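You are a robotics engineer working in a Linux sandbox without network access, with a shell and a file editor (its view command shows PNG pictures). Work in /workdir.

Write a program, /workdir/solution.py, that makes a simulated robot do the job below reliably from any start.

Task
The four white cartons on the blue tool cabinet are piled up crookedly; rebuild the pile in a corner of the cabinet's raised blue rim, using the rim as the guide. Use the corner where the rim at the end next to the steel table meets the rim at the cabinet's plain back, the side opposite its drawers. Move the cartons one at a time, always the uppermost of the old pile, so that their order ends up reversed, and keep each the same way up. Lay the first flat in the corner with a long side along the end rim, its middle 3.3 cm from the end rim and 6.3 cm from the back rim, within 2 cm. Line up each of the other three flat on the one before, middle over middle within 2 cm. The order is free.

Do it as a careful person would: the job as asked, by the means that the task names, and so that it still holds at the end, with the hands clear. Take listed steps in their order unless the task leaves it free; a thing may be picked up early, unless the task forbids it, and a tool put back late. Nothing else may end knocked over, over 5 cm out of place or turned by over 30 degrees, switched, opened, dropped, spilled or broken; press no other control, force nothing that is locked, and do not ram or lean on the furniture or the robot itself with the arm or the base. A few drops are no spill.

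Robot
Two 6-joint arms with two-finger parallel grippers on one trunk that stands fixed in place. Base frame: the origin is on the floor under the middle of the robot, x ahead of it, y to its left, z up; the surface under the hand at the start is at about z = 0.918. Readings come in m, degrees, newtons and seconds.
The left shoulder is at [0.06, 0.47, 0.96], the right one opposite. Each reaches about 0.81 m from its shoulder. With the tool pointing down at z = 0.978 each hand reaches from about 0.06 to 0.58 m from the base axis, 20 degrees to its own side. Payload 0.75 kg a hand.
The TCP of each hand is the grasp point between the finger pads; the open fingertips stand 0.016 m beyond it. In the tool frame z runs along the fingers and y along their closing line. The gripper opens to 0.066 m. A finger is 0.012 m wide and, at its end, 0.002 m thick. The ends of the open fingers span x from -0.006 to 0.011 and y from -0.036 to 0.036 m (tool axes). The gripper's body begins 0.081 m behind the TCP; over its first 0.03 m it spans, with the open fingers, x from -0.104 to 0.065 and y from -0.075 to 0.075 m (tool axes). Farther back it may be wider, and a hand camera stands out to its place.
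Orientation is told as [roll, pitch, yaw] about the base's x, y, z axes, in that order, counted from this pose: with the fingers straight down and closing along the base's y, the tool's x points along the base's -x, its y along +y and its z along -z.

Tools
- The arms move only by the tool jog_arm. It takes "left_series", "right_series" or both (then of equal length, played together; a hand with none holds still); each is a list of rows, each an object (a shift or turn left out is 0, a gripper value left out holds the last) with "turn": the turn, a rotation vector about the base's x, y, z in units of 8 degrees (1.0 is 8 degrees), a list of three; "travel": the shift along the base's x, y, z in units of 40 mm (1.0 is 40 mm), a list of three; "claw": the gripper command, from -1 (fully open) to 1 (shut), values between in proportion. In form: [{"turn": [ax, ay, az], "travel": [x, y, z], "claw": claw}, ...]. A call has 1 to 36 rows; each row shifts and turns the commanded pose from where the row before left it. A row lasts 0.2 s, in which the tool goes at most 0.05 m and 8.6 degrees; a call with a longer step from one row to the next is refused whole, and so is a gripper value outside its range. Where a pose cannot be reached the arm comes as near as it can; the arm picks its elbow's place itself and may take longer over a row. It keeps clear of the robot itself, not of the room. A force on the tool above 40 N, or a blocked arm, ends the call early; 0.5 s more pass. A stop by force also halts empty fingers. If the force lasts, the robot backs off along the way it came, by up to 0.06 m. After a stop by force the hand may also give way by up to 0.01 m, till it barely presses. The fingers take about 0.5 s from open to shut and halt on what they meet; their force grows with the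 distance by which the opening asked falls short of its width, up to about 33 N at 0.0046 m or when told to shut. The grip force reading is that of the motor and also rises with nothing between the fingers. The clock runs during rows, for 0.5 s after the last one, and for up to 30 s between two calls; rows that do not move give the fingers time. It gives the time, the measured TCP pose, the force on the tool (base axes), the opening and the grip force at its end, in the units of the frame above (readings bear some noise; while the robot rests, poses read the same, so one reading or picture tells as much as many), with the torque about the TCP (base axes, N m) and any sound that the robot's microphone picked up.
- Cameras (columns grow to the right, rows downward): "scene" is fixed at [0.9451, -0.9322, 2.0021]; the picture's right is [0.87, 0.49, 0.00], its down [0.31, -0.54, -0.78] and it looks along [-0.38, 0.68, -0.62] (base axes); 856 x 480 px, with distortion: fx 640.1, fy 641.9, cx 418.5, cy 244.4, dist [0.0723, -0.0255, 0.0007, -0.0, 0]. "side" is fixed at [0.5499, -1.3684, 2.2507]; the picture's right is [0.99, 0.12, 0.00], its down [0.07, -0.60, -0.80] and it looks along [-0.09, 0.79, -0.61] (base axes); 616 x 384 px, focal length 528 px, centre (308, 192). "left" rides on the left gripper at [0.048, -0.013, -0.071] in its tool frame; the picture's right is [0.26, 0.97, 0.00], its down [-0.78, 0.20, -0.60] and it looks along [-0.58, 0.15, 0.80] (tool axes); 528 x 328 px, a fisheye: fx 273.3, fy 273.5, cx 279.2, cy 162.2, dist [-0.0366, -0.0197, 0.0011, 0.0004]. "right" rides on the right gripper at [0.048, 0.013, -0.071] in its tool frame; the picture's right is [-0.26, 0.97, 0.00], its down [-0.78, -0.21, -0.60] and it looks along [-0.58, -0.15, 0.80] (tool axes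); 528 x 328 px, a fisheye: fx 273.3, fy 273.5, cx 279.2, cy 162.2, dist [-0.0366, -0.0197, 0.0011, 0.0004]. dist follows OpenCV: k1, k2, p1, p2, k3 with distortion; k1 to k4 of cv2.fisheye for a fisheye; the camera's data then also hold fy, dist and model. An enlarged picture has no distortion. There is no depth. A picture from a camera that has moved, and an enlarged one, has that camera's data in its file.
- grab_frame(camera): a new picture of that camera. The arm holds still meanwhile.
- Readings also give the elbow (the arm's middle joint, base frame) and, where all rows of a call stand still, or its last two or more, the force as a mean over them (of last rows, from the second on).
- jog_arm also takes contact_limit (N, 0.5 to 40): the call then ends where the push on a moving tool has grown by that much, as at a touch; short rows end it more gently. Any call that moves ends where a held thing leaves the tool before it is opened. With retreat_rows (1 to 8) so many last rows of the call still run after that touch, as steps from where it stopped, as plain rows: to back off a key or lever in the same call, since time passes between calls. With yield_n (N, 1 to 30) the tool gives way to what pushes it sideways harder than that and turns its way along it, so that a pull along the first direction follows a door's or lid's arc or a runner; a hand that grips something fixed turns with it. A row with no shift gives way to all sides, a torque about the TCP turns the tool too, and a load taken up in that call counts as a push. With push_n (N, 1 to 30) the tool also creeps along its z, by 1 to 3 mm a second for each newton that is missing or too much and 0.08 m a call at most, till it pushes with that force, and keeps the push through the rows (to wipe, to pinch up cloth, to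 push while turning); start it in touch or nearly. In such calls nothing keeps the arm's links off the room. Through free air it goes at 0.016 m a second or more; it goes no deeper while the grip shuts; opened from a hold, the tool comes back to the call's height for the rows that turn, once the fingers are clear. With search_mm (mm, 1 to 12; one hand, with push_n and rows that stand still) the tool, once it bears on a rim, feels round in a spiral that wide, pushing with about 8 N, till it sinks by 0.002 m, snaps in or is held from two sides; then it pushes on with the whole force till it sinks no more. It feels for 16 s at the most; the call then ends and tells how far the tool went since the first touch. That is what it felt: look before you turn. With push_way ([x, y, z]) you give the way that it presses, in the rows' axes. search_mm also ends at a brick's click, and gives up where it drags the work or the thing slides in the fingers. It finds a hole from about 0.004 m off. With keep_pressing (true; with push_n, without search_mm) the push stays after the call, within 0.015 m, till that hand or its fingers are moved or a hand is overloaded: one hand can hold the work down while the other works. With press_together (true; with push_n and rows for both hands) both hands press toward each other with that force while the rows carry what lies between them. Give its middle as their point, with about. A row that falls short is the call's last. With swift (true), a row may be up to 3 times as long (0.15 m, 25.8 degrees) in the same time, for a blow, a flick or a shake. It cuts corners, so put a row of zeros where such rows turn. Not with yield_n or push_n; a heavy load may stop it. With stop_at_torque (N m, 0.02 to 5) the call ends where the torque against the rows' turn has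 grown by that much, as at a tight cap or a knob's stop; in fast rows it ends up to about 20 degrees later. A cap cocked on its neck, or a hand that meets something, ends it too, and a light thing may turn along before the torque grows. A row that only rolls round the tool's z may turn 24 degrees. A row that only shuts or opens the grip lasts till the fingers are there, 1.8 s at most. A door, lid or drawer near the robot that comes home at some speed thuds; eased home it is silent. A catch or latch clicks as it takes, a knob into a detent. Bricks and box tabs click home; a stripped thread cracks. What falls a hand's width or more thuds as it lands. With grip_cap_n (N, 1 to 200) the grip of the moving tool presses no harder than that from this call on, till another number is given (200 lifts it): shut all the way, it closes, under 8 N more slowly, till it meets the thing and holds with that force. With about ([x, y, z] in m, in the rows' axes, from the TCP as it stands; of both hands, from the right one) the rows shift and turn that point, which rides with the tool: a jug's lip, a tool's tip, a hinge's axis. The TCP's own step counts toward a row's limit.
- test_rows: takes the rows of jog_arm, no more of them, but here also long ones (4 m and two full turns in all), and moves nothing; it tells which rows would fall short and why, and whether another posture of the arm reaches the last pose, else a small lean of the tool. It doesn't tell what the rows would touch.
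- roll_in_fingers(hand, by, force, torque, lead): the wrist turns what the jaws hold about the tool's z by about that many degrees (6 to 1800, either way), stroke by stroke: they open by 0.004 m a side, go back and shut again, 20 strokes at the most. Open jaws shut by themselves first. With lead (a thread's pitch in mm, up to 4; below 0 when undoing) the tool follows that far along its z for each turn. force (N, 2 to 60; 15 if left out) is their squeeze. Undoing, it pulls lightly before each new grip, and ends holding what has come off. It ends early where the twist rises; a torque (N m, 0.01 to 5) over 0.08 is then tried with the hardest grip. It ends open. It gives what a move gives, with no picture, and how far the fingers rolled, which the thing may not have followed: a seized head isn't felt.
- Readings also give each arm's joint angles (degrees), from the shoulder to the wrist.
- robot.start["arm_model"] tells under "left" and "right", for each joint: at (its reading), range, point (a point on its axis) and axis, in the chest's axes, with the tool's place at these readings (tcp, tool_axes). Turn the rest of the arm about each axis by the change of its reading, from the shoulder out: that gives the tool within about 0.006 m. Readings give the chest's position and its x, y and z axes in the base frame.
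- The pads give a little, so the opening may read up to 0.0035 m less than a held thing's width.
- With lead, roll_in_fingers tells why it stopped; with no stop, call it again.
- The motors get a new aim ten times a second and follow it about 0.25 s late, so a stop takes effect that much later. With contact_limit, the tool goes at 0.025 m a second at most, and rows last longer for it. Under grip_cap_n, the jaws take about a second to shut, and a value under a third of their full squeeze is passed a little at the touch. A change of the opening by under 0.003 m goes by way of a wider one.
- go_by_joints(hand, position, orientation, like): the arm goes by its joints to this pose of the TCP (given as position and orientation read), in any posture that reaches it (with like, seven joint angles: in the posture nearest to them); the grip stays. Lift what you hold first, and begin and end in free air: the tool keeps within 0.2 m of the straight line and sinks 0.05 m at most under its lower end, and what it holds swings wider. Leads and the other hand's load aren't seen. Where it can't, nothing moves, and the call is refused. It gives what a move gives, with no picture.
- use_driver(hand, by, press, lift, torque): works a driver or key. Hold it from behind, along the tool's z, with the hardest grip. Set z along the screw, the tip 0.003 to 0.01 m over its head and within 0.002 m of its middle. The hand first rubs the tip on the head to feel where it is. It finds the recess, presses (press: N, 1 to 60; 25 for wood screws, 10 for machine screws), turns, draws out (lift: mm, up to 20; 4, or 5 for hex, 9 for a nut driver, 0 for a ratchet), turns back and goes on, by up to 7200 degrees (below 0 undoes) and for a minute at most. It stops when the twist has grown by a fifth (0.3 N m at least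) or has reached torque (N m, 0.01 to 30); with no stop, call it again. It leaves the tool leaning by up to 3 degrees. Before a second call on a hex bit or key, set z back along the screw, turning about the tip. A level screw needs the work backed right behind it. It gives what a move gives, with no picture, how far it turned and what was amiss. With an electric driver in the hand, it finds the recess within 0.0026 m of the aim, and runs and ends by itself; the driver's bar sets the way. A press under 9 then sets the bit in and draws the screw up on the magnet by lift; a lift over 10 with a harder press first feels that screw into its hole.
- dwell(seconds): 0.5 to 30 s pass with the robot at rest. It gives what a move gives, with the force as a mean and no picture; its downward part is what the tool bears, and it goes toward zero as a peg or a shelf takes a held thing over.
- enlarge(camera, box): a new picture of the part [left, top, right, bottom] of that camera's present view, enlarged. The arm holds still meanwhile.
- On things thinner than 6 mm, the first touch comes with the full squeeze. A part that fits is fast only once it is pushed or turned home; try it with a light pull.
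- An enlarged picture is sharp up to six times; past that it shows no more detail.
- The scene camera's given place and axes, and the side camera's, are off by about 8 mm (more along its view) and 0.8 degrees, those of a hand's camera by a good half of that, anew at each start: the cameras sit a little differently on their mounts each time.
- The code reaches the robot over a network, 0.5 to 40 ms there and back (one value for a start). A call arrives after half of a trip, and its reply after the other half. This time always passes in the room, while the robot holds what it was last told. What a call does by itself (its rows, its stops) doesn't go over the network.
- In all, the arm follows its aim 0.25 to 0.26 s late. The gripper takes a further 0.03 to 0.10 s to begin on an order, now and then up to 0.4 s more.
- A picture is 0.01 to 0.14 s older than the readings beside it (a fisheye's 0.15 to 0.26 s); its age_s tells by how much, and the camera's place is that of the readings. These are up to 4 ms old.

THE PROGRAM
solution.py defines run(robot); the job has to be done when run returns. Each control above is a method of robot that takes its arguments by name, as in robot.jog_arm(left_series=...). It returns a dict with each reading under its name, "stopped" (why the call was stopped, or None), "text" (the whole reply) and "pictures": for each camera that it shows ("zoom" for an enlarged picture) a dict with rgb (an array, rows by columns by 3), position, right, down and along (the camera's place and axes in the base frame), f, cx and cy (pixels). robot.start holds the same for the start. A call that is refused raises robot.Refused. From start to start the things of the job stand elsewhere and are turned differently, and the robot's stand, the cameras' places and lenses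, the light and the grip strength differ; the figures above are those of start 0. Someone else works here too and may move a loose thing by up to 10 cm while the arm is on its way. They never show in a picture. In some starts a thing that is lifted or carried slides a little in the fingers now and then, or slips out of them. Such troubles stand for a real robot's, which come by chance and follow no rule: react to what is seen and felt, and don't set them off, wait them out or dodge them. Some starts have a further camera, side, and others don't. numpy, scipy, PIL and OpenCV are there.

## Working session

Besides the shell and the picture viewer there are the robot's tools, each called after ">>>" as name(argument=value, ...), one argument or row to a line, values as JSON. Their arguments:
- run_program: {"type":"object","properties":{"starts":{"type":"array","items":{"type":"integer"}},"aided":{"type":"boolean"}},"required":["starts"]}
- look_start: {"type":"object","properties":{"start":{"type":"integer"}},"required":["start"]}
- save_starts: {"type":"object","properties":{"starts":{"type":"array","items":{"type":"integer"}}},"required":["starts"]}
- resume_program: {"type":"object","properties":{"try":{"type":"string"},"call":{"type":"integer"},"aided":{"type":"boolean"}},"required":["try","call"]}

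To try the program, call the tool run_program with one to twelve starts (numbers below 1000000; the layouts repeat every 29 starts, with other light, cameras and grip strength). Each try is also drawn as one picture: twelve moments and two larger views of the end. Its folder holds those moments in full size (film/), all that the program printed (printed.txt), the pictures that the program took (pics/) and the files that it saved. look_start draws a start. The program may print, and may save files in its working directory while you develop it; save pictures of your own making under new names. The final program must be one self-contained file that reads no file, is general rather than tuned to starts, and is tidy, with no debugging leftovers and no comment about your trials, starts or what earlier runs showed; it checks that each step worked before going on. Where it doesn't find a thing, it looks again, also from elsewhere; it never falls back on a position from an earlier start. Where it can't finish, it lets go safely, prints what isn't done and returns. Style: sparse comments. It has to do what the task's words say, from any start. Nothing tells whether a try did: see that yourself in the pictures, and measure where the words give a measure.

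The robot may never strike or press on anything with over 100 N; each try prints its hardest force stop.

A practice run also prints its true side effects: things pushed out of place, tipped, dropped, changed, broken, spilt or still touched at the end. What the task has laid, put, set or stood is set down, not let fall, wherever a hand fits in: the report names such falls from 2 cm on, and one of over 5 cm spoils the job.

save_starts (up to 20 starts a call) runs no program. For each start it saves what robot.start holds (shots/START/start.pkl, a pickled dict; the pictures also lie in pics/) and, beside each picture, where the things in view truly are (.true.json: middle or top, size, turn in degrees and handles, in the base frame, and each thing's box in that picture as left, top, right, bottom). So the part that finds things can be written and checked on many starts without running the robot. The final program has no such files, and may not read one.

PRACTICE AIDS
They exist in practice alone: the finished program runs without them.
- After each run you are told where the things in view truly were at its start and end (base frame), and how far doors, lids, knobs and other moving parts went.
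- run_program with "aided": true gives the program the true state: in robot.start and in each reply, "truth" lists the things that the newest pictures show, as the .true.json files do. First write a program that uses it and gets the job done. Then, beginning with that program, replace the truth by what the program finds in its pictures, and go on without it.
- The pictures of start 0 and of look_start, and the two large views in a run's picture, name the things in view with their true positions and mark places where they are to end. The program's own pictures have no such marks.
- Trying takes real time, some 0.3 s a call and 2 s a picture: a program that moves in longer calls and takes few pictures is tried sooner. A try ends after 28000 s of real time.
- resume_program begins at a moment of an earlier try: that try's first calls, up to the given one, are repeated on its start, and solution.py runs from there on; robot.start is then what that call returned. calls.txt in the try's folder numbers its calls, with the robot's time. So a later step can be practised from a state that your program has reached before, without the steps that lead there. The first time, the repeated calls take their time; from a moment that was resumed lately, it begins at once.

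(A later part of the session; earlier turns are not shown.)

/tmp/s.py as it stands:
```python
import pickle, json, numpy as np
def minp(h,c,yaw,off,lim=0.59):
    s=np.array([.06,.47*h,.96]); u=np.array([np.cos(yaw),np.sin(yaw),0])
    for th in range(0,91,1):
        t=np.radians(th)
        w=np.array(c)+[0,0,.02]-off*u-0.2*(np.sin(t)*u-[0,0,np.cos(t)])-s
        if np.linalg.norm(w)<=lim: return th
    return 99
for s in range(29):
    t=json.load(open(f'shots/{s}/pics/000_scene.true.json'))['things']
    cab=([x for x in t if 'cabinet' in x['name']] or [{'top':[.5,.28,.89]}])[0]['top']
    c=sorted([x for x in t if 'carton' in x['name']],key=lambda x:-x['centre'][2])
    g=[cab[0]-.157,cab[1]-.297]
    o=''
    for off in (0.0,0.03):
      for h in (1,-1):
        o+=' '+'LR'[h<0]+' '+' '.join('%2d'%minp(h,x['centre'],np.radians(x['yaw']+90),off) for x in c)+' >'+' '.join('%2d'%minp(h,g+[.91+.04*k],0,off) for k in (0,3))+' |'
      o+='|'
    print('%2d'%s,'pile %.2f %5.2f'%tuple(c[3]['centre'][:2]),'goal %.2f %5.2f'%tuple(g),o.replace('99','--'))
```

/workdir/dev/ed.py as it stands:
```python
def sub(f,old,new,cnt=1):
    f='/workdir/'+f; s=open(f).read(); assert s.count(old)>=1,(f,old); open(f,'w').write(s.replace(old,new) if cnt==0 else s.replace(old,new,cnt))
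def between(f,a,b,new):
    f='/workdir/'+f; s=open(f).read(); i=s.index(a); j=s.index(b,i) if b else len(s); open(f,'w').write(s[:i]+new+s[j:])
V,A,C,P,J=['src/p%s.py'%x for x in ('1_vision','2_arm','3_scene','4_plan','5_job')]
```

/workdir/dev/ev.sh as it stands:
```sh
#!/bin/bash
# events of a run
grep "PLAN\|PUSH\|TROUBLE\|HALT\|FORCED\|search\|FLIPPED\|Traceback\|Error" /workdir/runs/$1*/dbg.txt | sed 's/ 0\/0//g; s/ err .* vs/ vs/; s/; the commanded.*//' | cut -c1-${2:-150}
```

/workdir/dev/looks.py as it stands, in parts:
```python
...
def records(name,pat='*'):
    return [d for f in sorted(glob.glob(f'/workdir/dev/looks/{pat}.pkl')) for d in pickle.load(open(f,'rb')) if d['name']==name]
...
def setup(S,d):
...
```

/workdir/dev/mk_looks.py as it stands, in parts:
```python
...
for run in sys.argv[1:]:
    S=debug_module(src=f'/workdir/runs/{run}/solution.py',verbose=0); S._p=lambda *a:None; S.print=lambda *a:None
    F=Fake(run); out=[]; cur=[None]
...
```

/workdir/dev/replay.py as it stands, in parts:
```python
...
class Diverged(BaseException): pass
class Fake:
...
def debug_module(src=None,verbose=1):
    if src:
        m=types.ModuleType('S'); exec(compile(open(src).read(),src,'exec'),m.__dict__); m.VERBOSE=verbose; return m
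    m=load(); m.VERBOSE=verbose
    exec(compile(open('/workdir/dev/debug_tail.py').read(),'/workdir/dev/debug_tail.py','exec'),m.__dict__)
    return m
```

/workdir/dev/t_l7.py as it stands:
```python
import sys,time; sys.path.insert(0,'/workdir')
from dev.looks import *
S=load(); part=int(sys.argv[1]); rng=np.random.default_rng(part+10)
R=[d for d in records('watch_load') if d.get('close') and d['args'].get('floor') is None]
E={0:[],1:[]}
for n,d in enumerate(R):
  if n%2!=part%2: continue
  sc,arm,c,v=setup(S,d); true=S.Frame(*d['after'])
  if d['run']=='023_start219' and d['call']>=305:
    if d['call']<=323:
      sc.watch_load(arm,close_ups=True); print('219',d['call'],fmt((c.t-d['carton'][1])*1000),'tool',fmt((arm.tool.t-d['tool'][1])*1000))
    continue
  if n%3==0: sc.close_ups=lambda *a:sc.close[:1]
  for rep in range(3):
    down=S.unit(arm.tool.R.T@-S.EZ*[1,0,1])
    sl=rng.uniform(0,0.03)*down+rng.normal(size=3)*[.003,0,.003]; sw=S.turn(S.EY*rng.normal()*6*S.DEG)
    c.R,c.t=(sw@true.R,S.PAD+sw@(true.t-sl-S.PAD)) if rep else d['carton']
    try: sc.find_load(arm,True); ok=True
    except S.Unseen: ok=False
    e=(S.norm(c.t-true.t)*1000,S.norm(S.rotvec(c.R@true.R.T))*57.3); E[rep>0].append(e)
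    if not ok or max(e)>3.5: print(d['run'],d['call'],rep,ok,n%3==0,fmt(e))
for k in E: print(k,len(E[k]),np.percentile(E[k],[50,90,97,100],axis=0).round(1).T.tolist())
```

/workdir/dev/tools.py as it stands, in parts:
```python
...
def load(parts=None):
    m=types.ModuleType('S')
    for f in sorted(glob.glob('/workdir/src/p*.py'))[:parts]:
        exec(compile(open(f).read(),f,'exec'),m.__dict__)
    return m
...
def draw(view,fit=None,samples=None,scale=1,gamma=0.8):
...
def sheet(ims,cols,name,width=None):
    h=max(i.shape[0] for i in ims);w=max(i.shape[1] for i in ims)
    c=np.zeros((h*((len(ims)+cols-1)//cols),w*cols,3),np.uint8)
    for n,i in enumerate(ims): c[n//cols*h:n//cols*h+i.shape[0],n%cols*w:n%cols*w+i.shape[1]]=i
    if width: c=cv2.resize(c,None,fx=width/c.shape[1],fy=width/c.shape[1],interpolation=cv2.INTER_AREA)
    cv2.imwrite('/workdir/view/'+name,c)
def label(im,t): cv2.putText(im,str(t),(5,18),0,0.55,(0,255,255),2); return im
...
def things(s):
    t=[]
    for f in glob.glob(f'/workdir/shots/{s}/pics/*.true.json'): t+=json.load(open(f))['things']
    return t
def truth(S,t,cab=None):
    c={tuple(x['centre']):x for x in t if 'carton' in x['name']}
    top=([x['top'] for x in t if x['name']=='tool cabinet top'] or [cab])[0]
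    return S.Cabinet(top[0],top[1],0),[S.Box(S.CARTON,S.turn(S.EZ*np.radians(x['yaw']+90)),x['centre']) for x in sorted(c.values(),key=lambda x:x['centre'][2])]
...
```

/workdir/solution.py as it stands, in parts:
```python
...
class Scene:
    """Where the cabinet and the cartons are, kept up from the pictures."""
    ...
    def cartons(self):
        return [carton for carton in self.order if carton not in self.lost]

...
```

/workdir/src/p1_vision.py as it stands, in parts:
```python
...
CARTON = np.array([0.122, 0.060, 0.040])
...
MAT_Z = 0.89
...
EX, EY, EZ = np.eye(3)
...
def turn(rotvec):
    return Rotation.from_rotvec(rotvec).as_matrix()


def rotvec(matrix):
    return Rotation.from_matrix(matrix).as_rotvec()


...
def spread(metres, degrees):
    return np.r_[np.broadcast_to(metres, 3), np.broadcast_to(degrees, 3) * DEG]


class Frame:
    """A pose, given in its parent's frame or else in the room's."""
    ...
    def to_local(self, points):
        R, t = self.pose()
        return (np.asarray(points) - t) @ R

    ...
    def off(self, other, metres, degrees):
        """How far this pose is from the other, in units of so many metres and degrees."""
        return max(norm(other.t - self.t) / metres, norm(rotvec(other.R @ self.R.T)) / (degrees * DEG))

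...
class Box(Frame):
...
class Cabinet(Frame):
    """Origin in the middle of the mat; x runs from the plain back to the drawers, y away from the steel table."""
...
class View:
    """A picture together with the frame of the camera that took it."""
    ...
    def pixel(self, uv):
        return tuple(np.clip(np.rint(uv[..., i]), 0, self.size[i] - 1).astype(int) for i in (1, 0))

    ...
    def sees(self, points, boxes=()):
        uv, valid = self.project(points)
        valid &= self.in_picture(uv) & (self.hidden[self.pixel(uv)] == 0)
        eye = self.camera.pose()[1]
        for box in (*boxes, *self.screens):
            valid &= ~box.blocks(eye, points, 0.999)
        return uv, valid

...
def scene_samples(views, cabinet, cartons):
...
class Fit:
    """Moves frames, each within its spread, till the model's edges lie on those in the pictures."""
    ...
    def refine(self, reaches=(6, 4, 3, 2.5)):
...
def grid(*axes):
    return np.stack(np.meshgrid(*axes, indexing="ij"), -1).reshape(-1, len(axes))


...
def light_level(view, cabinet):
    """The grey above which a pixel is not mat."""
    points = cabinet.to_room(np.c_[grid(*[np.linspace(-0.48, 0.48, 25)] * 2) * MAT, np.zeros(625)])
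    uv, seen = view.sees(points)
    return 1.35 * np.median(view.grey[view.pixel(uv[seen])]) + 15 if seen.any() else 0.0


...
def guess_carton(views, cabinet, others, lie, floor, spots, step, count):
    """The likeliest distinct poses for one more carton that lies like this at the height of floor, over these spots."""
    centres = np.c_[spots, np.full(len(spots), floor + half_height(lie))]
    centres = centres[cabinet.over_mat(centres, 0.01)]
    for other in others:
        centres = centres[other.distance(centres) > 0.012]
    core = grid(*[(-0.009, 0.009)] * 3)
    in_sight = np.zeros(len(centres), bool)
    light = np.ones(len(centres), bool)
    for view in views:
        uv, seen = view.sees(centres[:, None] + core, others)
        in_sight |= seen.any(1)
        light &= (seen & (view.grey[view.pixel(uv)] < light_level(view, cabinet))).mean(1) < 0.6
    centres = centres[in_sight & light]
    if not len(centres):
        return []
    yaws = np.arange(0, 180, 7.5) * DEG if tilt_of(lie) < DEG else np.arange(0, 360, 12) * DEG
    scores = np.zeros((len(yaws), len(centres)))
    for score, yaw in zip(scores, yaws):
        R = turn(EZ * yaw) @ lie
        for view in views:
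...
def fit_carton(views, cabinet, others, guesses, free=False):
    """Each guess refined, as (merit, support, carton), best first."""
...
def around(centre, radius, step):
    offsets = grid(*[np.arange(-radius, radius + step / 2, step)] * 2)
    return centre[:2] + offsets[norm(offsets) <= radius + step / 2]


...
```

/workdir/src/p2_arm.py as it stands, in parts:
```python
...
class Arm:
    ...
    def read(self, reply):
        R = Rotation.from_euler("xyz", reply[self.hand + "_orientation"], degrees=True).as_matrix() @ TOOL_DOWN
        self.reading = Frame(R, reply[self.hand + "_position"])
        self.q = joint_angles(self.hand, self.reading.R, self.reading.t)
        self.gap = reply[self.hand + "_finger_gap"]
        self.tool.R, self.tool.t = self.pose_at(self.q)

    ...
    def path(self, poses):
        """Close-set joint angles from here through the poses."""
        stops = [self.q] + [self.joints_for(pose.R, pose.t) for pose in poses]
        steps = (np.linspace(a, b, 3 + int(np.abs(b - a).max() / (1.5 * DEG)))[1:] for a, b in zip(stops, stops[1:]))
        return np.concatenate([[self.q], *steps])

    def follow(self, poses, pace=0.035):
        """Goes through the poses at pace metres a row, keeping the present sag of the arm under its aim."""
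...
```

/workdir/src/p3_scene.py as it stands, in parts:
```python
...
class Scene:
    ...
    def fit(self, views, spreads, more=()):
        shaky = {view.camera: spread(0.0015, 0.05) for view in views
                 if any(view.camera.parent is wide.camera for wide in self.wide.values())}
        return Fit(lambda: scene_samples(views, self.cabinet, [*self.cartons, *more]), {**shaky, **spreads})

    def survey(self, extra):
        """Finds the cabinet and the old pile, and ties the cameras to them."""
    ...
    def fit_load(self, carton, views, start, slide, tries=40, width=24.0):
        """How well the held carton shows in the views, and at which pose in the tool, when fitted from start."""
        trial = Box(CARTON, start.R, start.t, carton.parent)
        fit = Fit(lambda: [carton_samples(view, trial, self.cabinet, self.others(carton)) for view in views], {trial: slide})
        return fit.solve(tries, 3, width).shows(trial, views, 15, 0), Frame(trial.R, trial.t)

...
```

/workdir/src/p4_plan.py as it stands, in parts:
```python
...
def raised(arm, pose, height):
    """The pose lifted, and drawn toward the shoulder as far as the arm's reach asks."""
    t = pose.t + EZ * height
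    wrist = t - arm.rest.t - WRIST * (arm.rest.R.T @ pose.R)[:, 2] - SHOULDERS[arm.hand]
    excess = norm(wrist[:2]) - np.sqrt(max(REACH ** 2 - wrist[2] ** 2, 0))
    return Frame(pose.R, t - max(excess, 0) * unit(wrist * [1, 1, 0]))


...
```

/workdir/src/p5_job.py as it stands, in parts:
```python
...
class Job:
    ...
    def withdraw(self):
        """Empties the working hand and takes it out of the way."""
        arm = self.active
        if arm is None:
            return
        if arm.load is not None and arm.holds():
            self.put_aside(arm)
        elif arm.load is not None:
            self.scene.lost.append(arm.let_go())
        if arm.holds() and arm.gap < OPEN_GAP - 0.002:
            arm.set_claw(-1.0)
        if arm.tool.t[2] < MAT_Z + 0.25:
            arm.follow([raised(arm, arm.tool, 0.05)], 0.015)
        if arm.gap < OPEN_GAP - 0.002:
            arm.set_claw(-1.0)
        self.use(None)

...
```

View /workdir/view/s.png

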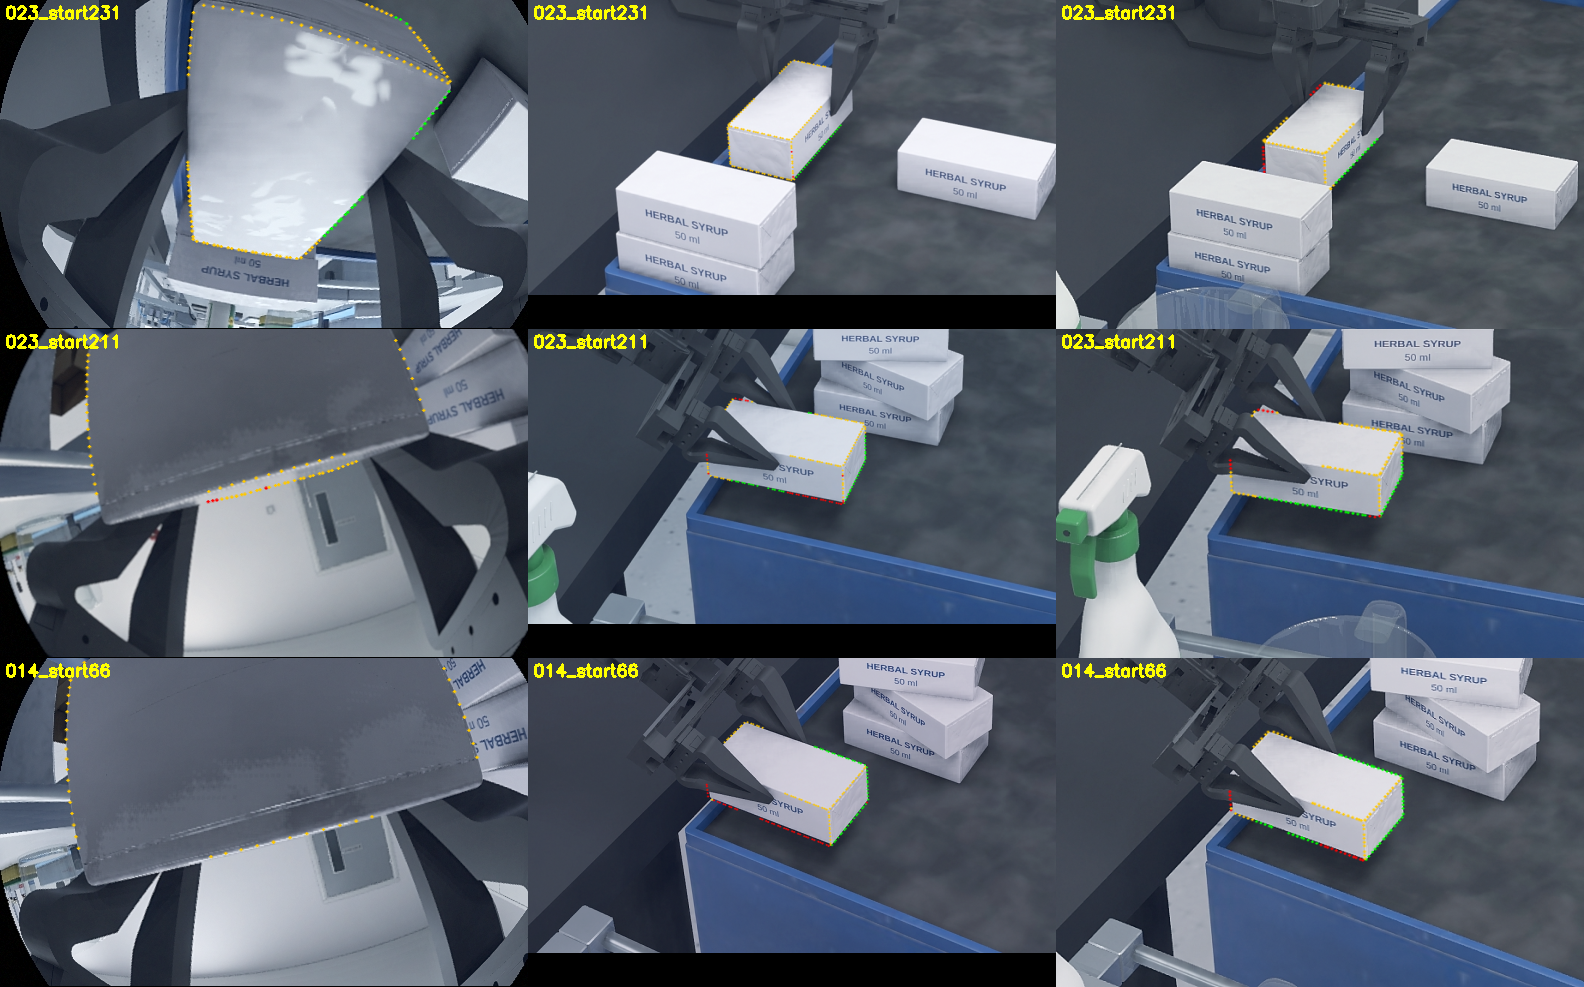

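```bash
cd /workdir/dev; cat > _e.py <<'EOF'
from ed import *
between(C,'''            share, pose = max((share, pose), self.fit_load''','''        if share < 0.6:
            raise Unseen''','''            share, pose = max((share, pose), self.fit_load(carton, views[:1], rough, little),
                              key=lambda fit: fit[0] - trust * fit[1].off(rough, 0.05, 50) - fit[1].off(carton, 0.3, 300))
            if share < 0.6 and trust > 0.75:
                share, pose = trust, rough
''')
EOF
python3 _e.py; cd ..; (./py dev/t_l7.py 0 > /tmp/a.txt 2>&1 & ./py dev/t_l7.py 1 > /tmp/b.txt 2>&1; wait); cat /tmp/a.txt /tmp/b.txt
grep -n "" runs/023_start222/dbg.txt | grep -B8 -A12 "has left the fingers" | cut -c1-210 | head -50;  grep -n "" runs/023_start229/dbg.txt | grep -B16 -A4 "did not get round" | cut -c1-190
```

```text
014_start66 30 1 True False    3.7    0.5
014_start66 30 2 True False    3.7    0.5
014_start85 115 1 True True   27.7    6.5
023_start211 33 0 True False    5.3    1.9
219 313   16.6   -0.3   23.0 tool   -0.9   -1.2    0.5
219 323   16.6   -0.2   23.0 tool   -0.5   -0.9    0.5
0 56 [[0.2, 1.3, 2.0, 5.3], [0.4, 1.5, 1.9, 2.2]]
1 112 [[0.2, 1.5, 2.0, 27.7], [0.4, 1.1, 2.0, 6.5]]
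219 308   16.6   -0.2   22.9 tool   -0.5   -0.6    0.8
219 318   16.6   -0.3   23.0 tool   -0.5   -0.8    0.3
023_start231 250 2 True False   20.8    0.9
0 55 [[0.2, 0.6, 2.6, 3.3], [0.4, 1.1, 2.0, 2.5]]
1 110 [[0.2, 0.9, 2.6, 20.8], [0.4, 1.2, 2.0, 3.2]]
21:[ 19  31.6]    follow right by -4 2 0 miss 0.9 -0.7 1.3 rot 0.1 -0.1 -0.2 bend 38 n 1
22:[ 19  31.6]    centred -0.6 mm in 1
23:[ 20  33.5]    follow right by 5 -0 -9 miss -0.6 0.7 3.7 rot 0.5 -0.1 0.2 bend 39 n 1
24:[ 20  33.5]    centred 0.2 mm in 0
25:[ 21  35.6]    follow right by 7 -1 -13 miss -0.0 -0.6 -6.5 rot -0.5 0.2 -0.1 bend 41 n 1
26:[ 23  36.6] watch 0.2s 98/28 100/46 84/31 0/0 0/0  err 0.6 11.9 4.9 r 1.3 -2.2 0.6  
27:[ 23  36.6]    centred -1.2 mm in 0
28:[ 24  38.3] claw 1.0 gap 0.0595
29:[ 25  40.5] TROUBLE a carton has left the fingers
30:[ 25  40.5]    follow right by 0 0 30 miss 0.4 1.8 -0.3 rot -0.1 0.1 -0.0 bend 34 n 1
31:[ 26  41.1] !! jog_arm stopped in row 1 (right hand): the held thing left the tool; the commanded pose is now the measured one | time_s: 41.1 / left_position: [0.1294, 0.3726, 1.1653] / left_orientation: [-0
32:[ 26  41.1] TROUBLE the right arm was stopped in row 1 (right hand): the held thing left the tool; the commanded pose is now the measured one
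33:[ 26  41.1]    follow right by -4 -12 50 miss 4.5 11.8 -49.7 rot -0.2 -0.1 0.1 bend 34 n 1
34:[ 27  43.5]    follow right by -4 -12 50 miss 0.3 2.1 -3.5 rot -0.1 0.2 -0.1 bend 25 n 1
35:[ 28  46.0] claw -1.0 gap 0.0656
36:[ 29  50.1]    follow right by -273 -401 43 miss 1.6 -2.0 17.0 rot 0.8 -0.7 -1.3 bend 89 n 1
37:[ 33  50.1] confirm 1.3s 99/357 96/109 97/48 93/67 97/58 | 99/222 97/84 94/40 95/53 96/48 | 100/103 88/211 98/93 87/128 98/107 | 99/82 87/168 97/76 94/106 98/91  
38:[ 33  50.1] confirm 0.4s 99/357 96/109 96/48 94/67 97/58 | 99/222 97/84 94/40 95/53 96/48 | 100/103 88/211 97/92 87/128 97/107 | 99/82 87/168 97/76 93/106 98/91  
39:[ 33  50.1] confirm 0.4s 99/356 96/109 96/48 93/67 97/59 | 99/222 97/84 94/40 95/53 96/48 | 100/103 88/211 97/92 87/128 97/107 | 99/82 87/168 98/76 94/106 98/92  
40:[ 33  50.1] confirm 0.4s 99/356 96/109 96/48 93/67 97/58 | 99/222 97/84 96/40 95/53 95/49 | 100/103 88/211 97/92 87/128 97/107 | 99/82 86/168 98/76 94/106 99/91  
41:[ 33  50.1]    label 0.71 0.74 U 
122:[122 171.5]    follow right by -191 -195 183 miss 2.3 2.6 7.3 rot -0.1 -0.4 -0.2 bend 90 n 1
123:[123 176.4]    follow left by 485 -313 -116 miss 0.6 0.7 -23.1 rot 0.2 1.7 -0.0 bend 36 n 1
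124:[127 177.4]    label  U 
125:[127 177.4] watch 1.2s 0/0 0/0 69/91 58/7 0/0 | 99/161 0/0 66/143 43/146 98/118 | 97/35 0/0 98/11 82/100 74/110  err -4.7 -4.4 -1.6 r 1.9 -2.6 0.6  
126:[128 180.4]    follow left by 7 -16 -3 miss 0.6 1.2 3.0 rot 0.2 0.0 0.2 bend 28 n 1
127:[130 181.4] watch 0.3s 0/0 0/0 74/89 100/2 0/0  err -4.9 -2.8 -1.2 r 1.8 -2.5 -0.0  
128:[131 183.1]    follow left by -1 -2 0 miss -0.5 -0.6 -2.0 rot 0.1 -0.0 -0.2 bend 29 n 1
129:[131 183.1]    centred -0.7 mm in 1
130:[132 185.0]    follow left by 2 -5 -8 miss 0.3 1.1 1.9 rot 0.0 -0.0 0.1 bend 27 n 1
131:[132 185.0]    centred -0.0 mm in 0
132:[133 187.1]    follow left by 2 -9 -14 miss 0.2 0.2 12.4 rot -1.4 -0.2 0.6 bend 26 n 1
133:[133 187.1]    centred 0.3 mm in 0
134:[134 189.6]    follow left by 4 -13 -21 miss -0.2 -1.2 19.8 rot -2.2 -0.2 0.5 bend 21 n 1
135:[134 189.6]    centred -0.2 mm in 0
136:[135 192.0]    follow left by 4 -12 -20 miss -0.4 0.4 19.3 rot -1.2 -0.7 0.3 bend 15 n 1
137:[137 193.0] watch 0.1s 0/0 0/0 90/77 0/0 0/0  err -4.3 -4.1 0.2 r 1.1 -2.7 0.2  
138:[137 193.0] TROUBLE the fingers did not get round the carton
139:[138 195.4]    follow left by -21 12 50 miss 1.0 -0.1 -47.4 rot 4.2 1.5 -1.2 bend 28 n 1
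140:[139 200.3]    follow left by -480 360 132 miss -1.2 -1.5 22.7 rot 0.1 -2.0 -0.3 bend 88 n 1
141:[141 200.3] confirm 0.8s 99/268 100/83 98/98 85/72 97/66 | 98/233 52/55 98/61 82/44 73/47  
142:[141 200.3] confirm 0.2s 99/268 100/83 98/98 91/74 99/62 | 97/234 55/55 98/61 76/44 73/47  
```

```bash
cd /workdir; dev/ev.sh 023_start229 170 | head -20; sed -n '108,121p;143,152p' runs/023_start229/dbg.txt | cut -c1-200; cat > dev/_a.py <<'EOF'
import sys; sys.path.insert(0,'/workdir')
from dev.looks import *
S=load(); ims=[]
for d in records('watch','023_start229'):
    if d['call'] not in (125,130,137): continue
    sc,arm,c,v=setup(S,d); c.R,c.t=d['after']; arm.tool.R,arm.tool.t=d['tool_after']
    for u in [v]+sc.close:
        f=S.Fit(lambda:S.scene_samples([u],sc.cabinet,sc.cartons),{c:S.spread(0.0001,0.01)}).refine((3,2.5)); im=draw(u,f); ims.append(label(cv2.resize(im,(700,int(im.shape[0]*700/im.shape[1])),interpolation=cv2.INTER_AREA),d['call']))
sheet(ims,2,'s.png')
log=pickle.load(open('/workdir/runs/023_start229/rec.pkl','rb'))['log']
for i in range(128,140): print(i,log[i][0],log[i][2].get('left_position'),log[i][2].get('left_contact_force'),log[i][2].get('left_elbow'))
EOF
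./py dev/_a.py
```

```text
[  6   6.1] PLAN 0.6s #0 right grip 65/40/5/15 from 0.612 -0.014 1.030 -4 U to 0.341 -0.171 0.910 0 U direct
[  9  15.3] PLAN 0.7s #0 left grip 60/40/-5/21 from 0.612 -0.014 1.030 -4 U to 0.399 -0.041 0.910 0 U RELAY
[ 13  24.0] PLAN 0.6s #0 right grip 70/30/5/15 from 0.612 -0.014 1.030 -4 U to 0.341 -0.171 0.910 0 U direct
[ 30  50.3] TROUBLE the right arm was stopped in row 8 (right hand): the held thing left the tool
[ 37  58.7] search 10.3s   
[ 37  58.7] PLAN 0.6s #0 left grip 60/40/-5/15 from 0.610 -0.012 1.030 -4 U to 0.434 -0.041 0.910 0 U RELAY
[ 77 115.6] PLAN 0.1s #0 right grip 25/0/0/15 from 0.432 -0.030 0.910 4 U to 0.341 -0.171 0.910 0 U direct
[121 166.4] PLAN 0.3s #1 left grip 65/40/5/15 from 0.641 -0.029 0.990 106 U to 0.399 -0.041 0.910 -180 U RELAY
[137 193.0] TROUBLE the fingers did not get round the carton
[141 200.3] search 1.6s   
[141 200.3] PLAN 0.4s #1 right grip 55/10/0/21 from 0.602 -0.008 0.990 -164 U to 0.341 -0.171 0.950 -180 U direct
[160 228.4] TROUBLE the right arm was stopped in row 16 (right hand): the held thing left the tool
[167 236.0] search 14.2s   
[167 236.0] PLAN 0.1s #1 right grip/0/21 from 0.404 -0.093 0.910 -173 U to 0.341 -0.171 0.950 0 U direct
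[172 257.8] TROUBLE a carton has moved
[176 268.6] search 1.8s   
[176 268.6] PLAN 0.1s #1 right grip 20/0/0/21 from 0.446 -0.064 0.910 -173 U to 0.341 -0.171 0.950 0 U direct
[215 314.7] PLAN 0.3s #2 left grip 55/20/0/21 from 0.613 -0.013 0.950 162 U to 0.434 -0.041 0.910 -180 U RELAY
[250 363.8] PLAN 0.1s #2 right grip 25/0/0/21 from 0.437 -0.041 0.910 179 U to 0.341 -0.171 0.990 -180 U direct
[291 411.2] PLAN 0.7s #3 right grip 55/20/5/21 from 0.607 -0.013 0.910 0 U to 0.341 -0.171 1.030 0 U direct
[104 150.0] watch_load 0.1s 100/30 98/108 0/24 0/0 0/0  err -7.0 -0.9 -2.0 r 3.4 1.9 -3.7  
[105 152.5]    follow right by 0 0 -18 miss 0.1 -1.0 1.2 rot -0.0 -0.1 0.1 bend 96 n 1
[106 154.0]    follow right by 0 0 -4 miss 0.6 0.6 3.8 rot 0.0 -0.4 -0.0 bend 96 n 1
[110 155.0]    label  D~25 
[110 155.0] watch_load 0.8s 97/33 98/108 0/26 0/0 0/0 | 93/103 68/182 0/0 0/0 0/0 | 95/131 70/120 0/0 0/0 0/0  err -6.5 -1.0 -0.2 r 4.6 2.4 -4.2  
[111 158.4]    follow right by -11 -15 3 miss 0.8 1.1 -2.2 rot 0.5 0.2 -0.1 bend 100 n 1
[112 159.9]    follow right by 0 0 -3 miss 0.2 0.2 3.3 rot -0.1 -0.3 0.0 bend 100 n 1
[113 161.4]    follow right by 0 0 -4 miss 0.5 0.1 3.5 rot 0.3 -0.5 0.3 bend 100 n 1
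[114 162.9] claw -1.0 gap 0.0660
[115 165.4]    follow right by -12 -0 54 miss -0.4 -1.4 -7.9 rot -0.8 0.4 -0.1 bend 96 n 3
[119 166.4]    label 0.66 0.82 U 
[119 166.4] watch 0.6s 100/34 100/85 0/23 0/0 0/0 | 100/125 93/148 0/0 0/0 0/0 | 88/104 64/144 0/0 0/0 0/0  err -6.9 -1.9 -1.7 r 3.8 2.1 -3.3  
[121 166.4] confirm 0.7s 99/182 0/0 57/145 51/146 99/116 | 76/76 0/0 66/99 78/128 78/110  
[121 166.4] PLAN 0.3s #1 left grip 65/40/5/15 from 0.641 -0.029 0.990 106 U to 0.399 -0.041 0.910 -180 U RELAY
[141 200.3] confirm 0.2s 99/268 100/83 98/98 92/74 99/62 | 98/234 55/55 98/61 75/44 71/47  
[141 200.3] confirm 0.4s 99/268 100/83 98/98 92/74 99/62 | 97/234 55/55 98/61 76/44 71/47  
[141 200.3] search 1.6s   
[141 200.3]   cab 0.499 0.127 0.890 0.1
[141 200.3]    0.340 -0.172 0.910 1.0 U  
[141 200.3]    0.602 -0.008 0.990 -164.3 U  
[141 200.3]    0.613 -0.013 0.950 163.2 U  
[141 200.3]    0.607 -0.011 0.910 0.6 U  
[141 200.3] PLAN 0.4s #1 right grip 55/10/0/21 from 0.602 -0.008 0.990 -164 U to 0.341 -0.171 0.950 -180 U direct
[142 206.9]    follow right by 419 345 -105 miss -0.4 -0.8 -19.9 rot 0.2 1.9 0.9 bend 41 n 1
128 jog_arm [0.6253, 0.0431, 1.0363] [-21.6, 9.8, -5.4] [0.2968, 0.3517, 1.1099]
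129 dwell [0.6253, 0.0432, 1.0375] [-20.1, 9.7, -4.4] [0.2968, 0.3517, 1.1099]
130 grab_frame None None None
131 jog_arm [0.6236, 0.041, 1.0355] [18.8, -8.0, 3.8] [0.2969, 0.3494, 1.1109]
132 jog_arm [0.6254, 0.0369, 1.029] [-21.1, 11.2, -5.2] [0.3, 0.3462, 1.1042]
133 jog_arm [0.628, 0.0286, 1.0275] [-9.2, 4.4, 1.6] [0.2991, 0.3407, 1.0955]
134 jog_arm [0.6315, 0.0143, 1.0258] [18.4, -8.9, 13.3] [0.3042, 0.3317, 1.0829]
135 jog_arm [0.6345, 0.0026, 1.0252] [18.5, -9.2, 18.7] [0.3116, 0.3292, 1.0655]
136 dwell [0.6345, 0.0026, 1.0252] [14.3, -6.5, 18.0] [0.3116, 0.3292, 1.0655]
137 grab_frame None None None
138 jog_arm [0.6143, 0.0146, 1.0279] [-3.2, 1.9, -1.8] [0.2941, 0.3345, 1.1013]
139 jog_arm [0.1352, 0.3776, 1.1813] [3.3, -2.5, 5.8] [-0.0234, 0.5832, 1.2343]
```

View /workdir/view/s.png

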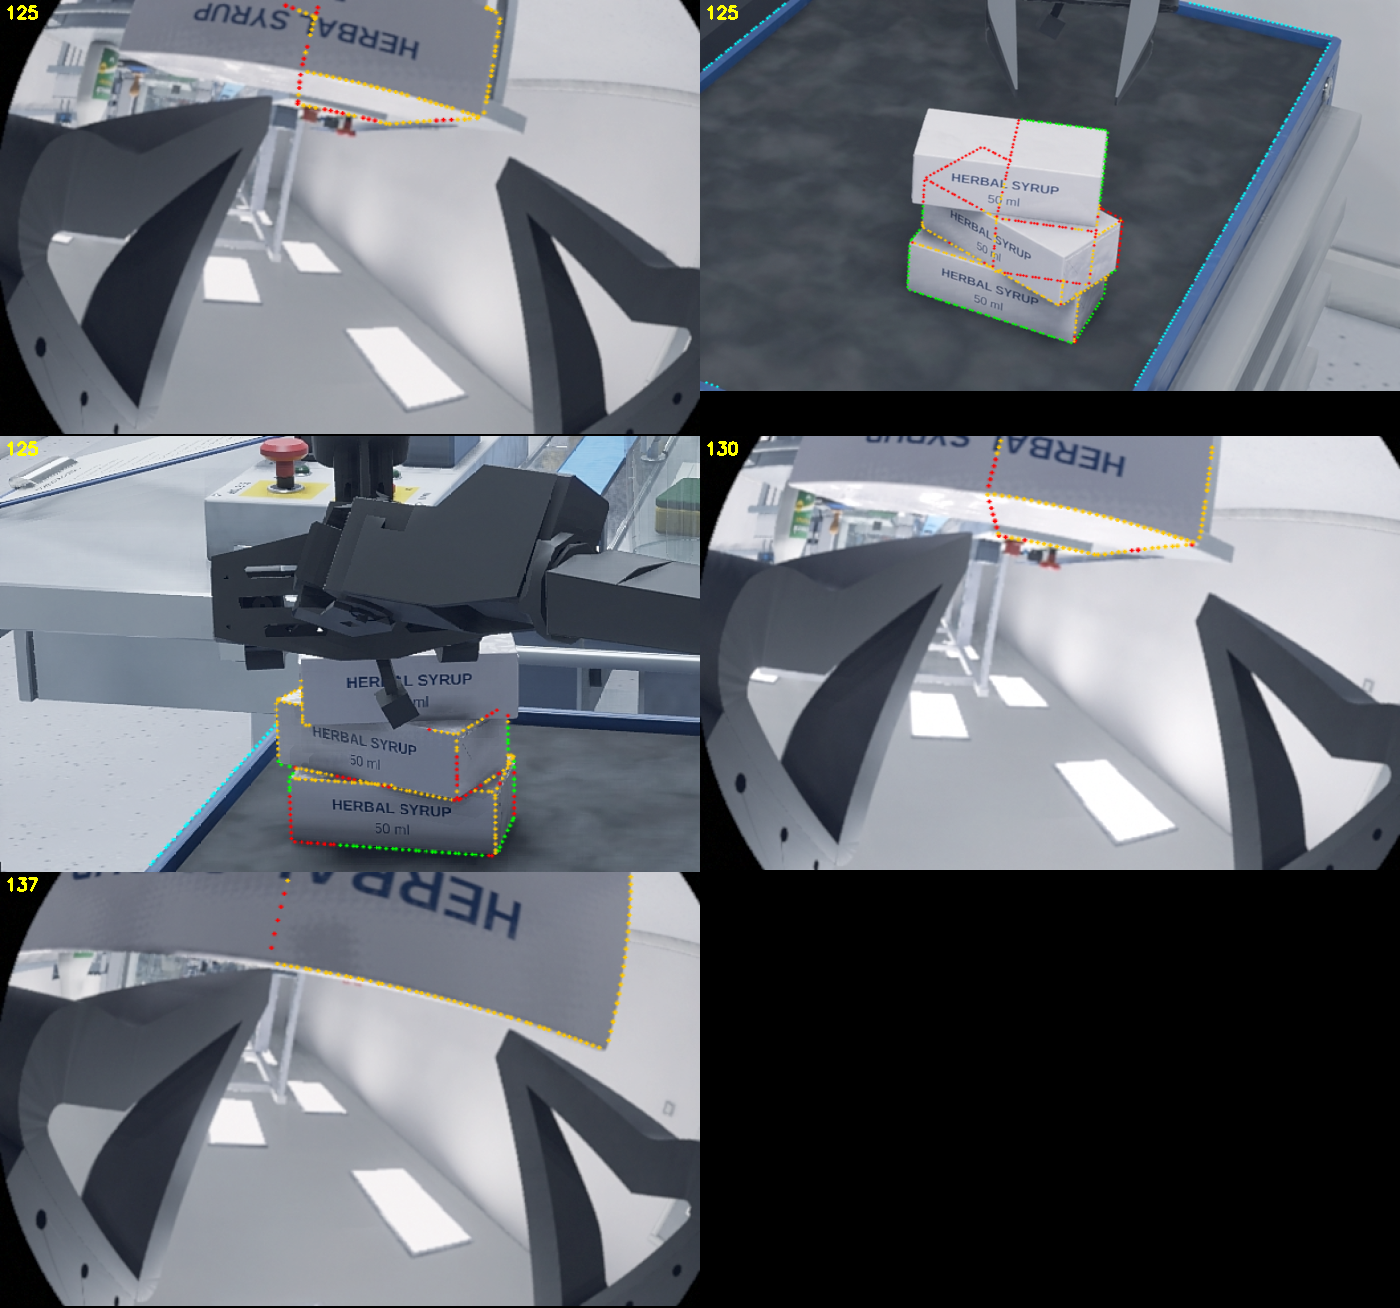

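```bash
cd /workdir; grep -n "^\[  6\|^\[ 37\|confirm" runs/023_start229/dbg.txt | cut -c1-210 | head -30; cat > dev/_a.py <<'EOF'
import sys; sys.path.insert(0,'/workdir')
from dev.replay import *
run='023_start229'
S=debug_module(src=f'/workdir/runs/{run}/solution.py',verbose=0); S._p=lambda *a:None
F=Fake(run); old=S.Scene.confirm; n=[0]
def confirm(sc,c,views):
    if F.i in (37,121):
        pickle.dump(dict(cab=(sc.cabinet.R,sc.cabinet.t),order=[(o.R,o.t) for o in sc.cartons],i=sc.cartons.index(c),
           views=[dict(rgb=v.rgb,f=v.focal[0],fy=v.focal[1],cx=v.centre[0],cy=v.centre[1],model=v.model,dist=v.dist,cam=v.camera.pose(),screens=[(b.half*2,b.R,b.t) for b in v.screens]) for v in views]),open(f'/tmp/conf_{F.i}_{n[0]}.pkl','wb')); n[0]+=1
    r=old(sc,c,views)
    if F.i>=121: raise Diverged()
    return r
S.Scene.confirm=confirm
try: S.run(F)
except Diverged: pass
EOF
./py dev/_a.py; ls /tmp/conf_*
```

```text
3:[  6   6.1] survey 4.3s 99/169 90/72 46/45 74/43 95/40 | 97/188 89/55 60/28 76/40 78/40 | 99/155 86/216 45/133 61/129 98/114 | 76/91 92/163 67/82 73/117 76/113  
4:[  6   6.1]   cab 0.499 0.127 0.890 0.1
5:[  6   6.1]    0.612 -0.014 1.030 -4.3 U  
6:[  6   6.1]    0.616 -0.031 0.990 78.2 U  
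7:[  6   6.1]    0.613 -0.013 0.950 162.3 U  
8:[  6   6.1]    0.607 -0.011 0.910 0.7 U  
9:[  6   6.1] PLAN 0.6s #0 right grip 65/40/5/15 from 0.612 -0.014 1.030 -4 U to 0.341 -0.171 0.910 0 U direct
41:[ 37  58.7] confirm 0.9s 99/281 92/112 49/71 80/68 98/60 | 98/249 88/68 53/35 79/49 70/47 | 99/238 85/210 50/131 63/125 99/85 | 73/69 93/160 51/81 78/115 68/70  
42:[ 37  58.7] confirm 0.4s 99/281 92/112 47/71 80/68 98/60 | 98/249 88/68 57/36 79/49 68/47 | 99/238 86/210 49/131 63/126 99/85 | 73/69 93/160 55/79 79/115 69/70  
43:[ 37  58.7] confirm 0.4s 99/281 92/112 49/71 82/68 99/61 | 98/248 88/68 53/35 76/51 69/47 | 99/238 86/210 49/131 60/124 100/86 | 75/69 92/160 56/79 79/115 68/70  
44:[ 37  58.7] confirm 0.4s 99/281 92/112 48/71 82/69 99/61 | 98/248 88/68 53/35 76/50 66/47 | 99/238 86/210 51/131 62/124 100/86 | 75/69 92/160 56/79 80/114 69/70  
45:[ 37  58.7]    label 0.71 0.82 U 
46:[ 37  58.7] search 10.3s   
47:[ 37  58.7]   cab 0.499 0.127 0.890 0.1
48:[ 37  58.7]    0.610 -0.012 1.030 -3.9 U  
49:[ 37  58.7]    0.616 -0.032 0.990 78.1 U  
50:[ 37  58.7]    0.613 -0.013 0.950 162.5 U  
51:[ 37  58.7]    0.606 -0.011 0.910 0.6 U  
52:[ 37  58.7] PLAN 0.6s #0 left grip 60/40/-5/15 from 0.610 -0.012 1.030 -4 U to 0.434 -0.041 0.910 0 U RELAY
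120:[121 166.4] confirm 0.7s 99/182 0/0 57/145 51/146 99/116 | 76/76 0/0 66/99 78/128 78/110  
141:[141 200.3] confirm 0.8s 99/268 100/83 98/98 85/72 97/66 | 98/233 52/55 98/61 82/44 73/47  
142:[141 200.3] confirm 0.2s 99/268 100/83 98/98 91/74 99/62 | 97/234 55/55 98/61 76/44 73/47  
143:[141 200.3] confirm 0.2s 99/268 100/83 98/98 92/74 99/62 | 98/234 55/55 98/61 75/44 71/47  
144:[141 200.3] confirm 0.4s 99/268 100/83 98/98 92/74 99/62 | 97/234 55/55 98/61 76/44 71/47  
175:[167 236.0] confirm 1.0s 99/268 100/83 97/96 97/108 94/62 | 93/235 72/46 63/58 91/67 60/47 | 100/132 74/167 77/190 96/94 93/72 | 79/132 69/113 63/145 93/77 53/58  
176:[167 236.0] confirm 0.4s 99/268 100/83 97/96 98/108 95/62 | 93/235 72/46 63/58 91/67 60/47 | 100/132 74/167 77/190 96/95 93/72 | 79/132 69/113 63/145 93/77 54/58  
177:[167 236.0] confirm 1.2s 99/268 100/83 97/96 97/108 95/62 | 93/235 72/46 63/58 91/67 60/47 | 99/131 74/167 77/190 96/95 93/72 | 79/132 69/113 63/145 93/77 54/58  
178:[167 236.0] confirm 0.9s 99/268 100/83 97/96 98/108 95/62 | 93/235 72/46 63/58 91/68 60/47 | 99/131 75/167 77/190 96/95 93/72 | 79/132 69/113 63/145 93/77 54/58  
193:[176 268.6] confirm 0.7s 99/268 97/83 100/106 98/108 93/62 | 98/234 64/51 68/59 95/68 59/47  
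194:[176 268.6] confirm 0.2s 99/268 98/83 100/106 98/108 97/62 | 98/234 64/51 68/59 95/68 52/47  
Looking again, since the right arm was stopped in row 8 (right hand): the held thing left the tool; the commanded pose is now the measured one.
/tmp/conf_121_4.pkl
/tmp/conf_37_0.pkl
/tmp/conf_37_1.pkl
/tmp/conf_37_2.pkl
/tmp/conf_37_3.pkl
```

```bash
cd /workdir; cat > dev/_a.py <<'EOF'
import sys; sys.path.insert(0,'/workdir')
from dev.tools import *
S=load()
d=pickle.load(open('/tmp/conf_121_4.pkl','rb'))
cab=S.Cabinet(0,0,0); cab.R,cab.t=d['cab']; cs=[S.Box(S.CARTON,*o) for o in d['order']]; c=cs.pop(d['i'])
vs=[]
for k in d['views']:
    v=S.View(k,S.Frame(*k['cam'])); v.screens=[S.Box(*b) for b in k['screens']]; vs.append(v)
true=S.Box(S.CARTON,S.turn(S.EZ*15.7*S.DEG),(0.602,-0.008,0.99))
core=S.grid(*[(-0.009,0.009)]*3)
for v in vs:
    uv,seen=v.sees(true.t+core,cs); print('level %.0f'%S.light_level(v,cab),v.grey[v.pixel(uv)].round(),seen, 'cam',v.camera.t.round(2))
yaw=lambda R:np.degrees(np.arctan2(R[1,0],R[0,0]))
g=S.guess_carton(vs,cab,cs,c.R,c.t[2]-0.02,S.around(c.t,0.035,0.005),0.005,3)
for m,s,o in S.fit_carton(vs,cab,cs,[c,true]+g): print('%.1f %.2f'%(m,s),o.t.round(3),round(yaw(o.R)))
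print([(o.t.round(3),round(yaw(o.R))) for o in g])
EOF
./py dev/_a.py; cat dev/t_survey.py; ls shots | tr '\n' ' '
```

```text
level 88 [180. 215. 189. 215. 168. 218. 188. 215.] [ True  True  True  True  True  True  True  True] cam [ 0.94 -0.93  1.61]
level 123 [ 94. 202. 114. 116.  98. 209. 116. 117.] [ True  True  True  True  True  True  True  True] cam [0.34 1.04 1.35]
66.3 0.96 [ 0.602 -0.008  0.99 ] 16
27.7 0.61 [ 0.641 -0.03   0.99 ] 106
19.4 0.43 [ 0.616 -0.032  0.99 ] 78
17.4 0.46 [ 0.583 -0.046  0.99 ] 108
13.5 0.39 [ 0.619 -0.064  0.99 ] -164
[(array([ 0.62 , -0.063,  0.99 ]), -161), (array([ 0.58 , -0.043,  0.99 ]), 109), (array([ 0.64 , -0.028,  0.99 ]), 102)]
from dev.tools import *
import time
S=load(1)
cams=sys.argv[1].split(',')
for s in range(int(sys.argv[2]),int(sys.argv[3])):
    d=start(s); t0=time.time()
    tcab,tcs=truth(S,things(s),{23:[.5,.28],38:[.55,.23]}.get(s))
    vs=[S.View(d['pictures'][c],camframe(S,d['pictures'][c])) for c in cams if c in d['pictures']]
    if not vs: continue
    cab=S.guess_cabinet(vs); g=cab.t-tcab.t
    f=S.Fit(lambda:S.scene_samples(vs,cab,[]),{cab:S.spread((.02,.02,0),(0,0,2)),**{v.camera:S.spread(.008,.6) for v in vs}}).solve()
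    t1=time.time()
    pile=S.find_pile(vs,cab,[],4)
    if pile is None: print(s,'no pile'); continue
    f=S.Fit(lambda:S.scene_samples(vs,cab,pile),{**{c:S.resting(.004,3) for c in pile},**{v.camera:S.spread(.004,.3) for v in vs}}).refine()
    e=[np.r_[(cab.to_local(a.t)-tcab.to_local(b.t))[:2]*1000,(S.rotvec(cab.R.T@a.R@b.R.T)[2]*57.3+90)%180-90] for a,b in zip(pile,tcs)]
    print('%2d'%s,len(vs),'cab',fmt((cab.t-tcab.t)[:2]*1000,'%3.0f'),'%4.1f'%(S.rotvec(cab.R)[2]*57.3),'maxerr %.1f mm %.1f deg'%(np.abs(e)[:,:2].max(),np.abs(e)[:,2].max()),'top',fmt(e[3],'%4.1f'),'sup',fmt([f.support(o)[0] for o in [cab]+pile],'%.2f'),'t %.1f %.1f'%(t1-t0,time.time()-t1))
0 1 10 11 12 13 14 15 16 17 18 19 2 20 21 22 23 24 25 26 27 28 29 3 30 31 32 33 34 35 36 37 38 39 4 5 6 7 8 9 
```

```bash
cd /workdir/dev; cat > _e.py <<'EOF'
from ed import *
sub(V,'''    core = grid(*[(-0.009, 0.009)] * 3)
''','''    core = grid(*[(-0.009, 0.009)] * 3)
    upper_face = core[::2] * [1, 1, 0] + EZ * (1 / np.abs(2 * lie[2] / CARTON).max() - 0.003)
''')
sub(V,'''        uv, seen = view.sees(centres[:, None] + core, others)
        in_sight |= seen.any(1)
''','''        in_sight |= view.sees(centres[:, None] + core, others)[1].any(1)
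        uv, seen = view.sees(centres[:, None] + upper_face, others)
''')
sub(J,'''        if arm.tool.t[2] < MAT_Z + 0.25:
            arm.follow([raised(arm, arm.tool, 0.05)], 0.015)
''','''        clear = raised(arm, arm.tool, 0.05)
        for _ in range(2):
            if arm.tool.t[2] < min(clear.t[2] - 0.02, MAT_Z + 0.25):
                arm.follow([clear], 0.015)
''')
EOF
python3 _e.py; cd ..; cat > dev/t_sv.py <<'EOF'
import sys,time,os; sys.path.insert(0,'/workdir')
from dev.replay import *
runs=[os.path.basename(os.path.dirname(f)) for f in sorted(glob.glob('/workdir/runs/*/rec.pkl')) if os.path.isdir(os.path.dirname(f)+'/pics') and os.path.basename(os.path.dirname(f))[:3] in('013','014','020','023')][int(sys.argv[1])::2]
S=load()
for run in runs:
    s=int(run.split('start')[1])%29; F=Fake(run); t0=time.time()
    F.i=[i for i,l in enumerate(F.log) if l[0]=='grab_frame'][0]-1
    J=S.Job(F)
    for a in J.arms: a.read(F.log[F.i][2])
    tcab,tcs=truth(S,things(s),{23:[.55,.28]}.get(s))
    try: ok=J.scene.survey([])
    except Diverged as e: print(run,'div',e); continue
    if not ok: print(run,'FAIL'); continue
    cab=J.scene.cabinet
    e=np.array([np.r_[(cab.to_local(a.t)-tcab.to_local(b.t))[:2]*1000,(S.rotvec(cab.R.T@a.R@b.R.T)[2]*57.3+90)%180-90] for a,b in zip(J.scene.order[::-1],tcs)])
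    print(run,len(J.scene.names),'%.1f mm %.1f deg %.0fs'%(np.abs(e[:,:2]).max(),np.abs(e[:,2]).max(),time.time()-t0),flush=True)
EOF
(./py dev/t_sv.py 0 > /tmp/a.txt 2>&1 & ./py dev/t_sv.py 1 > /tmp/b.txt 2>&1; wait); paste /tmp/a.txt /tmp/b.txt
```

```text
013_start55 2 1.7 mm 0.7 deg 5s	013_start66 2 1.8 mm 0.8 deg 6s
013_start68 2 1.3 mm 1.0 deg 5s	013_start70 2 1.9 mm 1.0 deg 8s
013_start72 2 2.6 mm 0.9 deg 7s	013_start73 2 2.0 mm 0.9 deg 6s
013_start75 2 0.8 mm 0.9 deg 4s	013_start76 2 2.1 mm 1.2 deg 7s
013_start77 2 1.5 mm 0.8 deg 6s	013_start80 2 1.9 mm 1.0 deg 8s
013_start81 2 1.9 mm 0.9 deg 8s	013_start83 2 2.4 mm 0.9 deg 8s
014_start61 2 2.3 mm 0.2 deg 5s	014_start66 2 1.8 mm 0.7 deg 6s
014_start72 2 2.6 mm 0.9 deg 8s	014_start73 2 2.0 mm 0.9 deg 7s
014_start78 2 1.8 mm 0.9 deg 9s	014_start83 2 2.4 mm 0.9 deg 8s
014_start85 2 1.0 mm 1.2 deg 5s	014_start86 2 2.1 mm 1.1 deg 8s
020_start118 2 1.6 mm 0.6 deg 9s	020_start125 2 2.2 mm 0.6 deg 9s
020_start147 2 1.5 mm 0.8 deg 8s	020_start176 2 2.0 mm 0.8 deg 8s
023_start206 2 1.1 mm 0.8 deg 9s	023_start211 2 1.8 mm 0.9 deg 10s
023_start213 2 1.9 mm 1.0 deg 10s	023_start219 2 1.0 mm 0.6 deg 6s
023_start221 2 1.4 mm 0.6 deg 6s	023_start222 2 1.5 mm 0.7 deg 7s
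023_start223 2 1.4 mm 0.2 deg 5s	023_start226 2 1.9 mm 0.9 deg 6s
023_start228 2 2.3 mm 1.0 deg 7s	023_start229 2 1.6 mm 0.7 deg 5s
023_start230 2 2.3 mm 0.9 deg 5s	023_start231 2 2.0 mm 1.1 deg 6s
```

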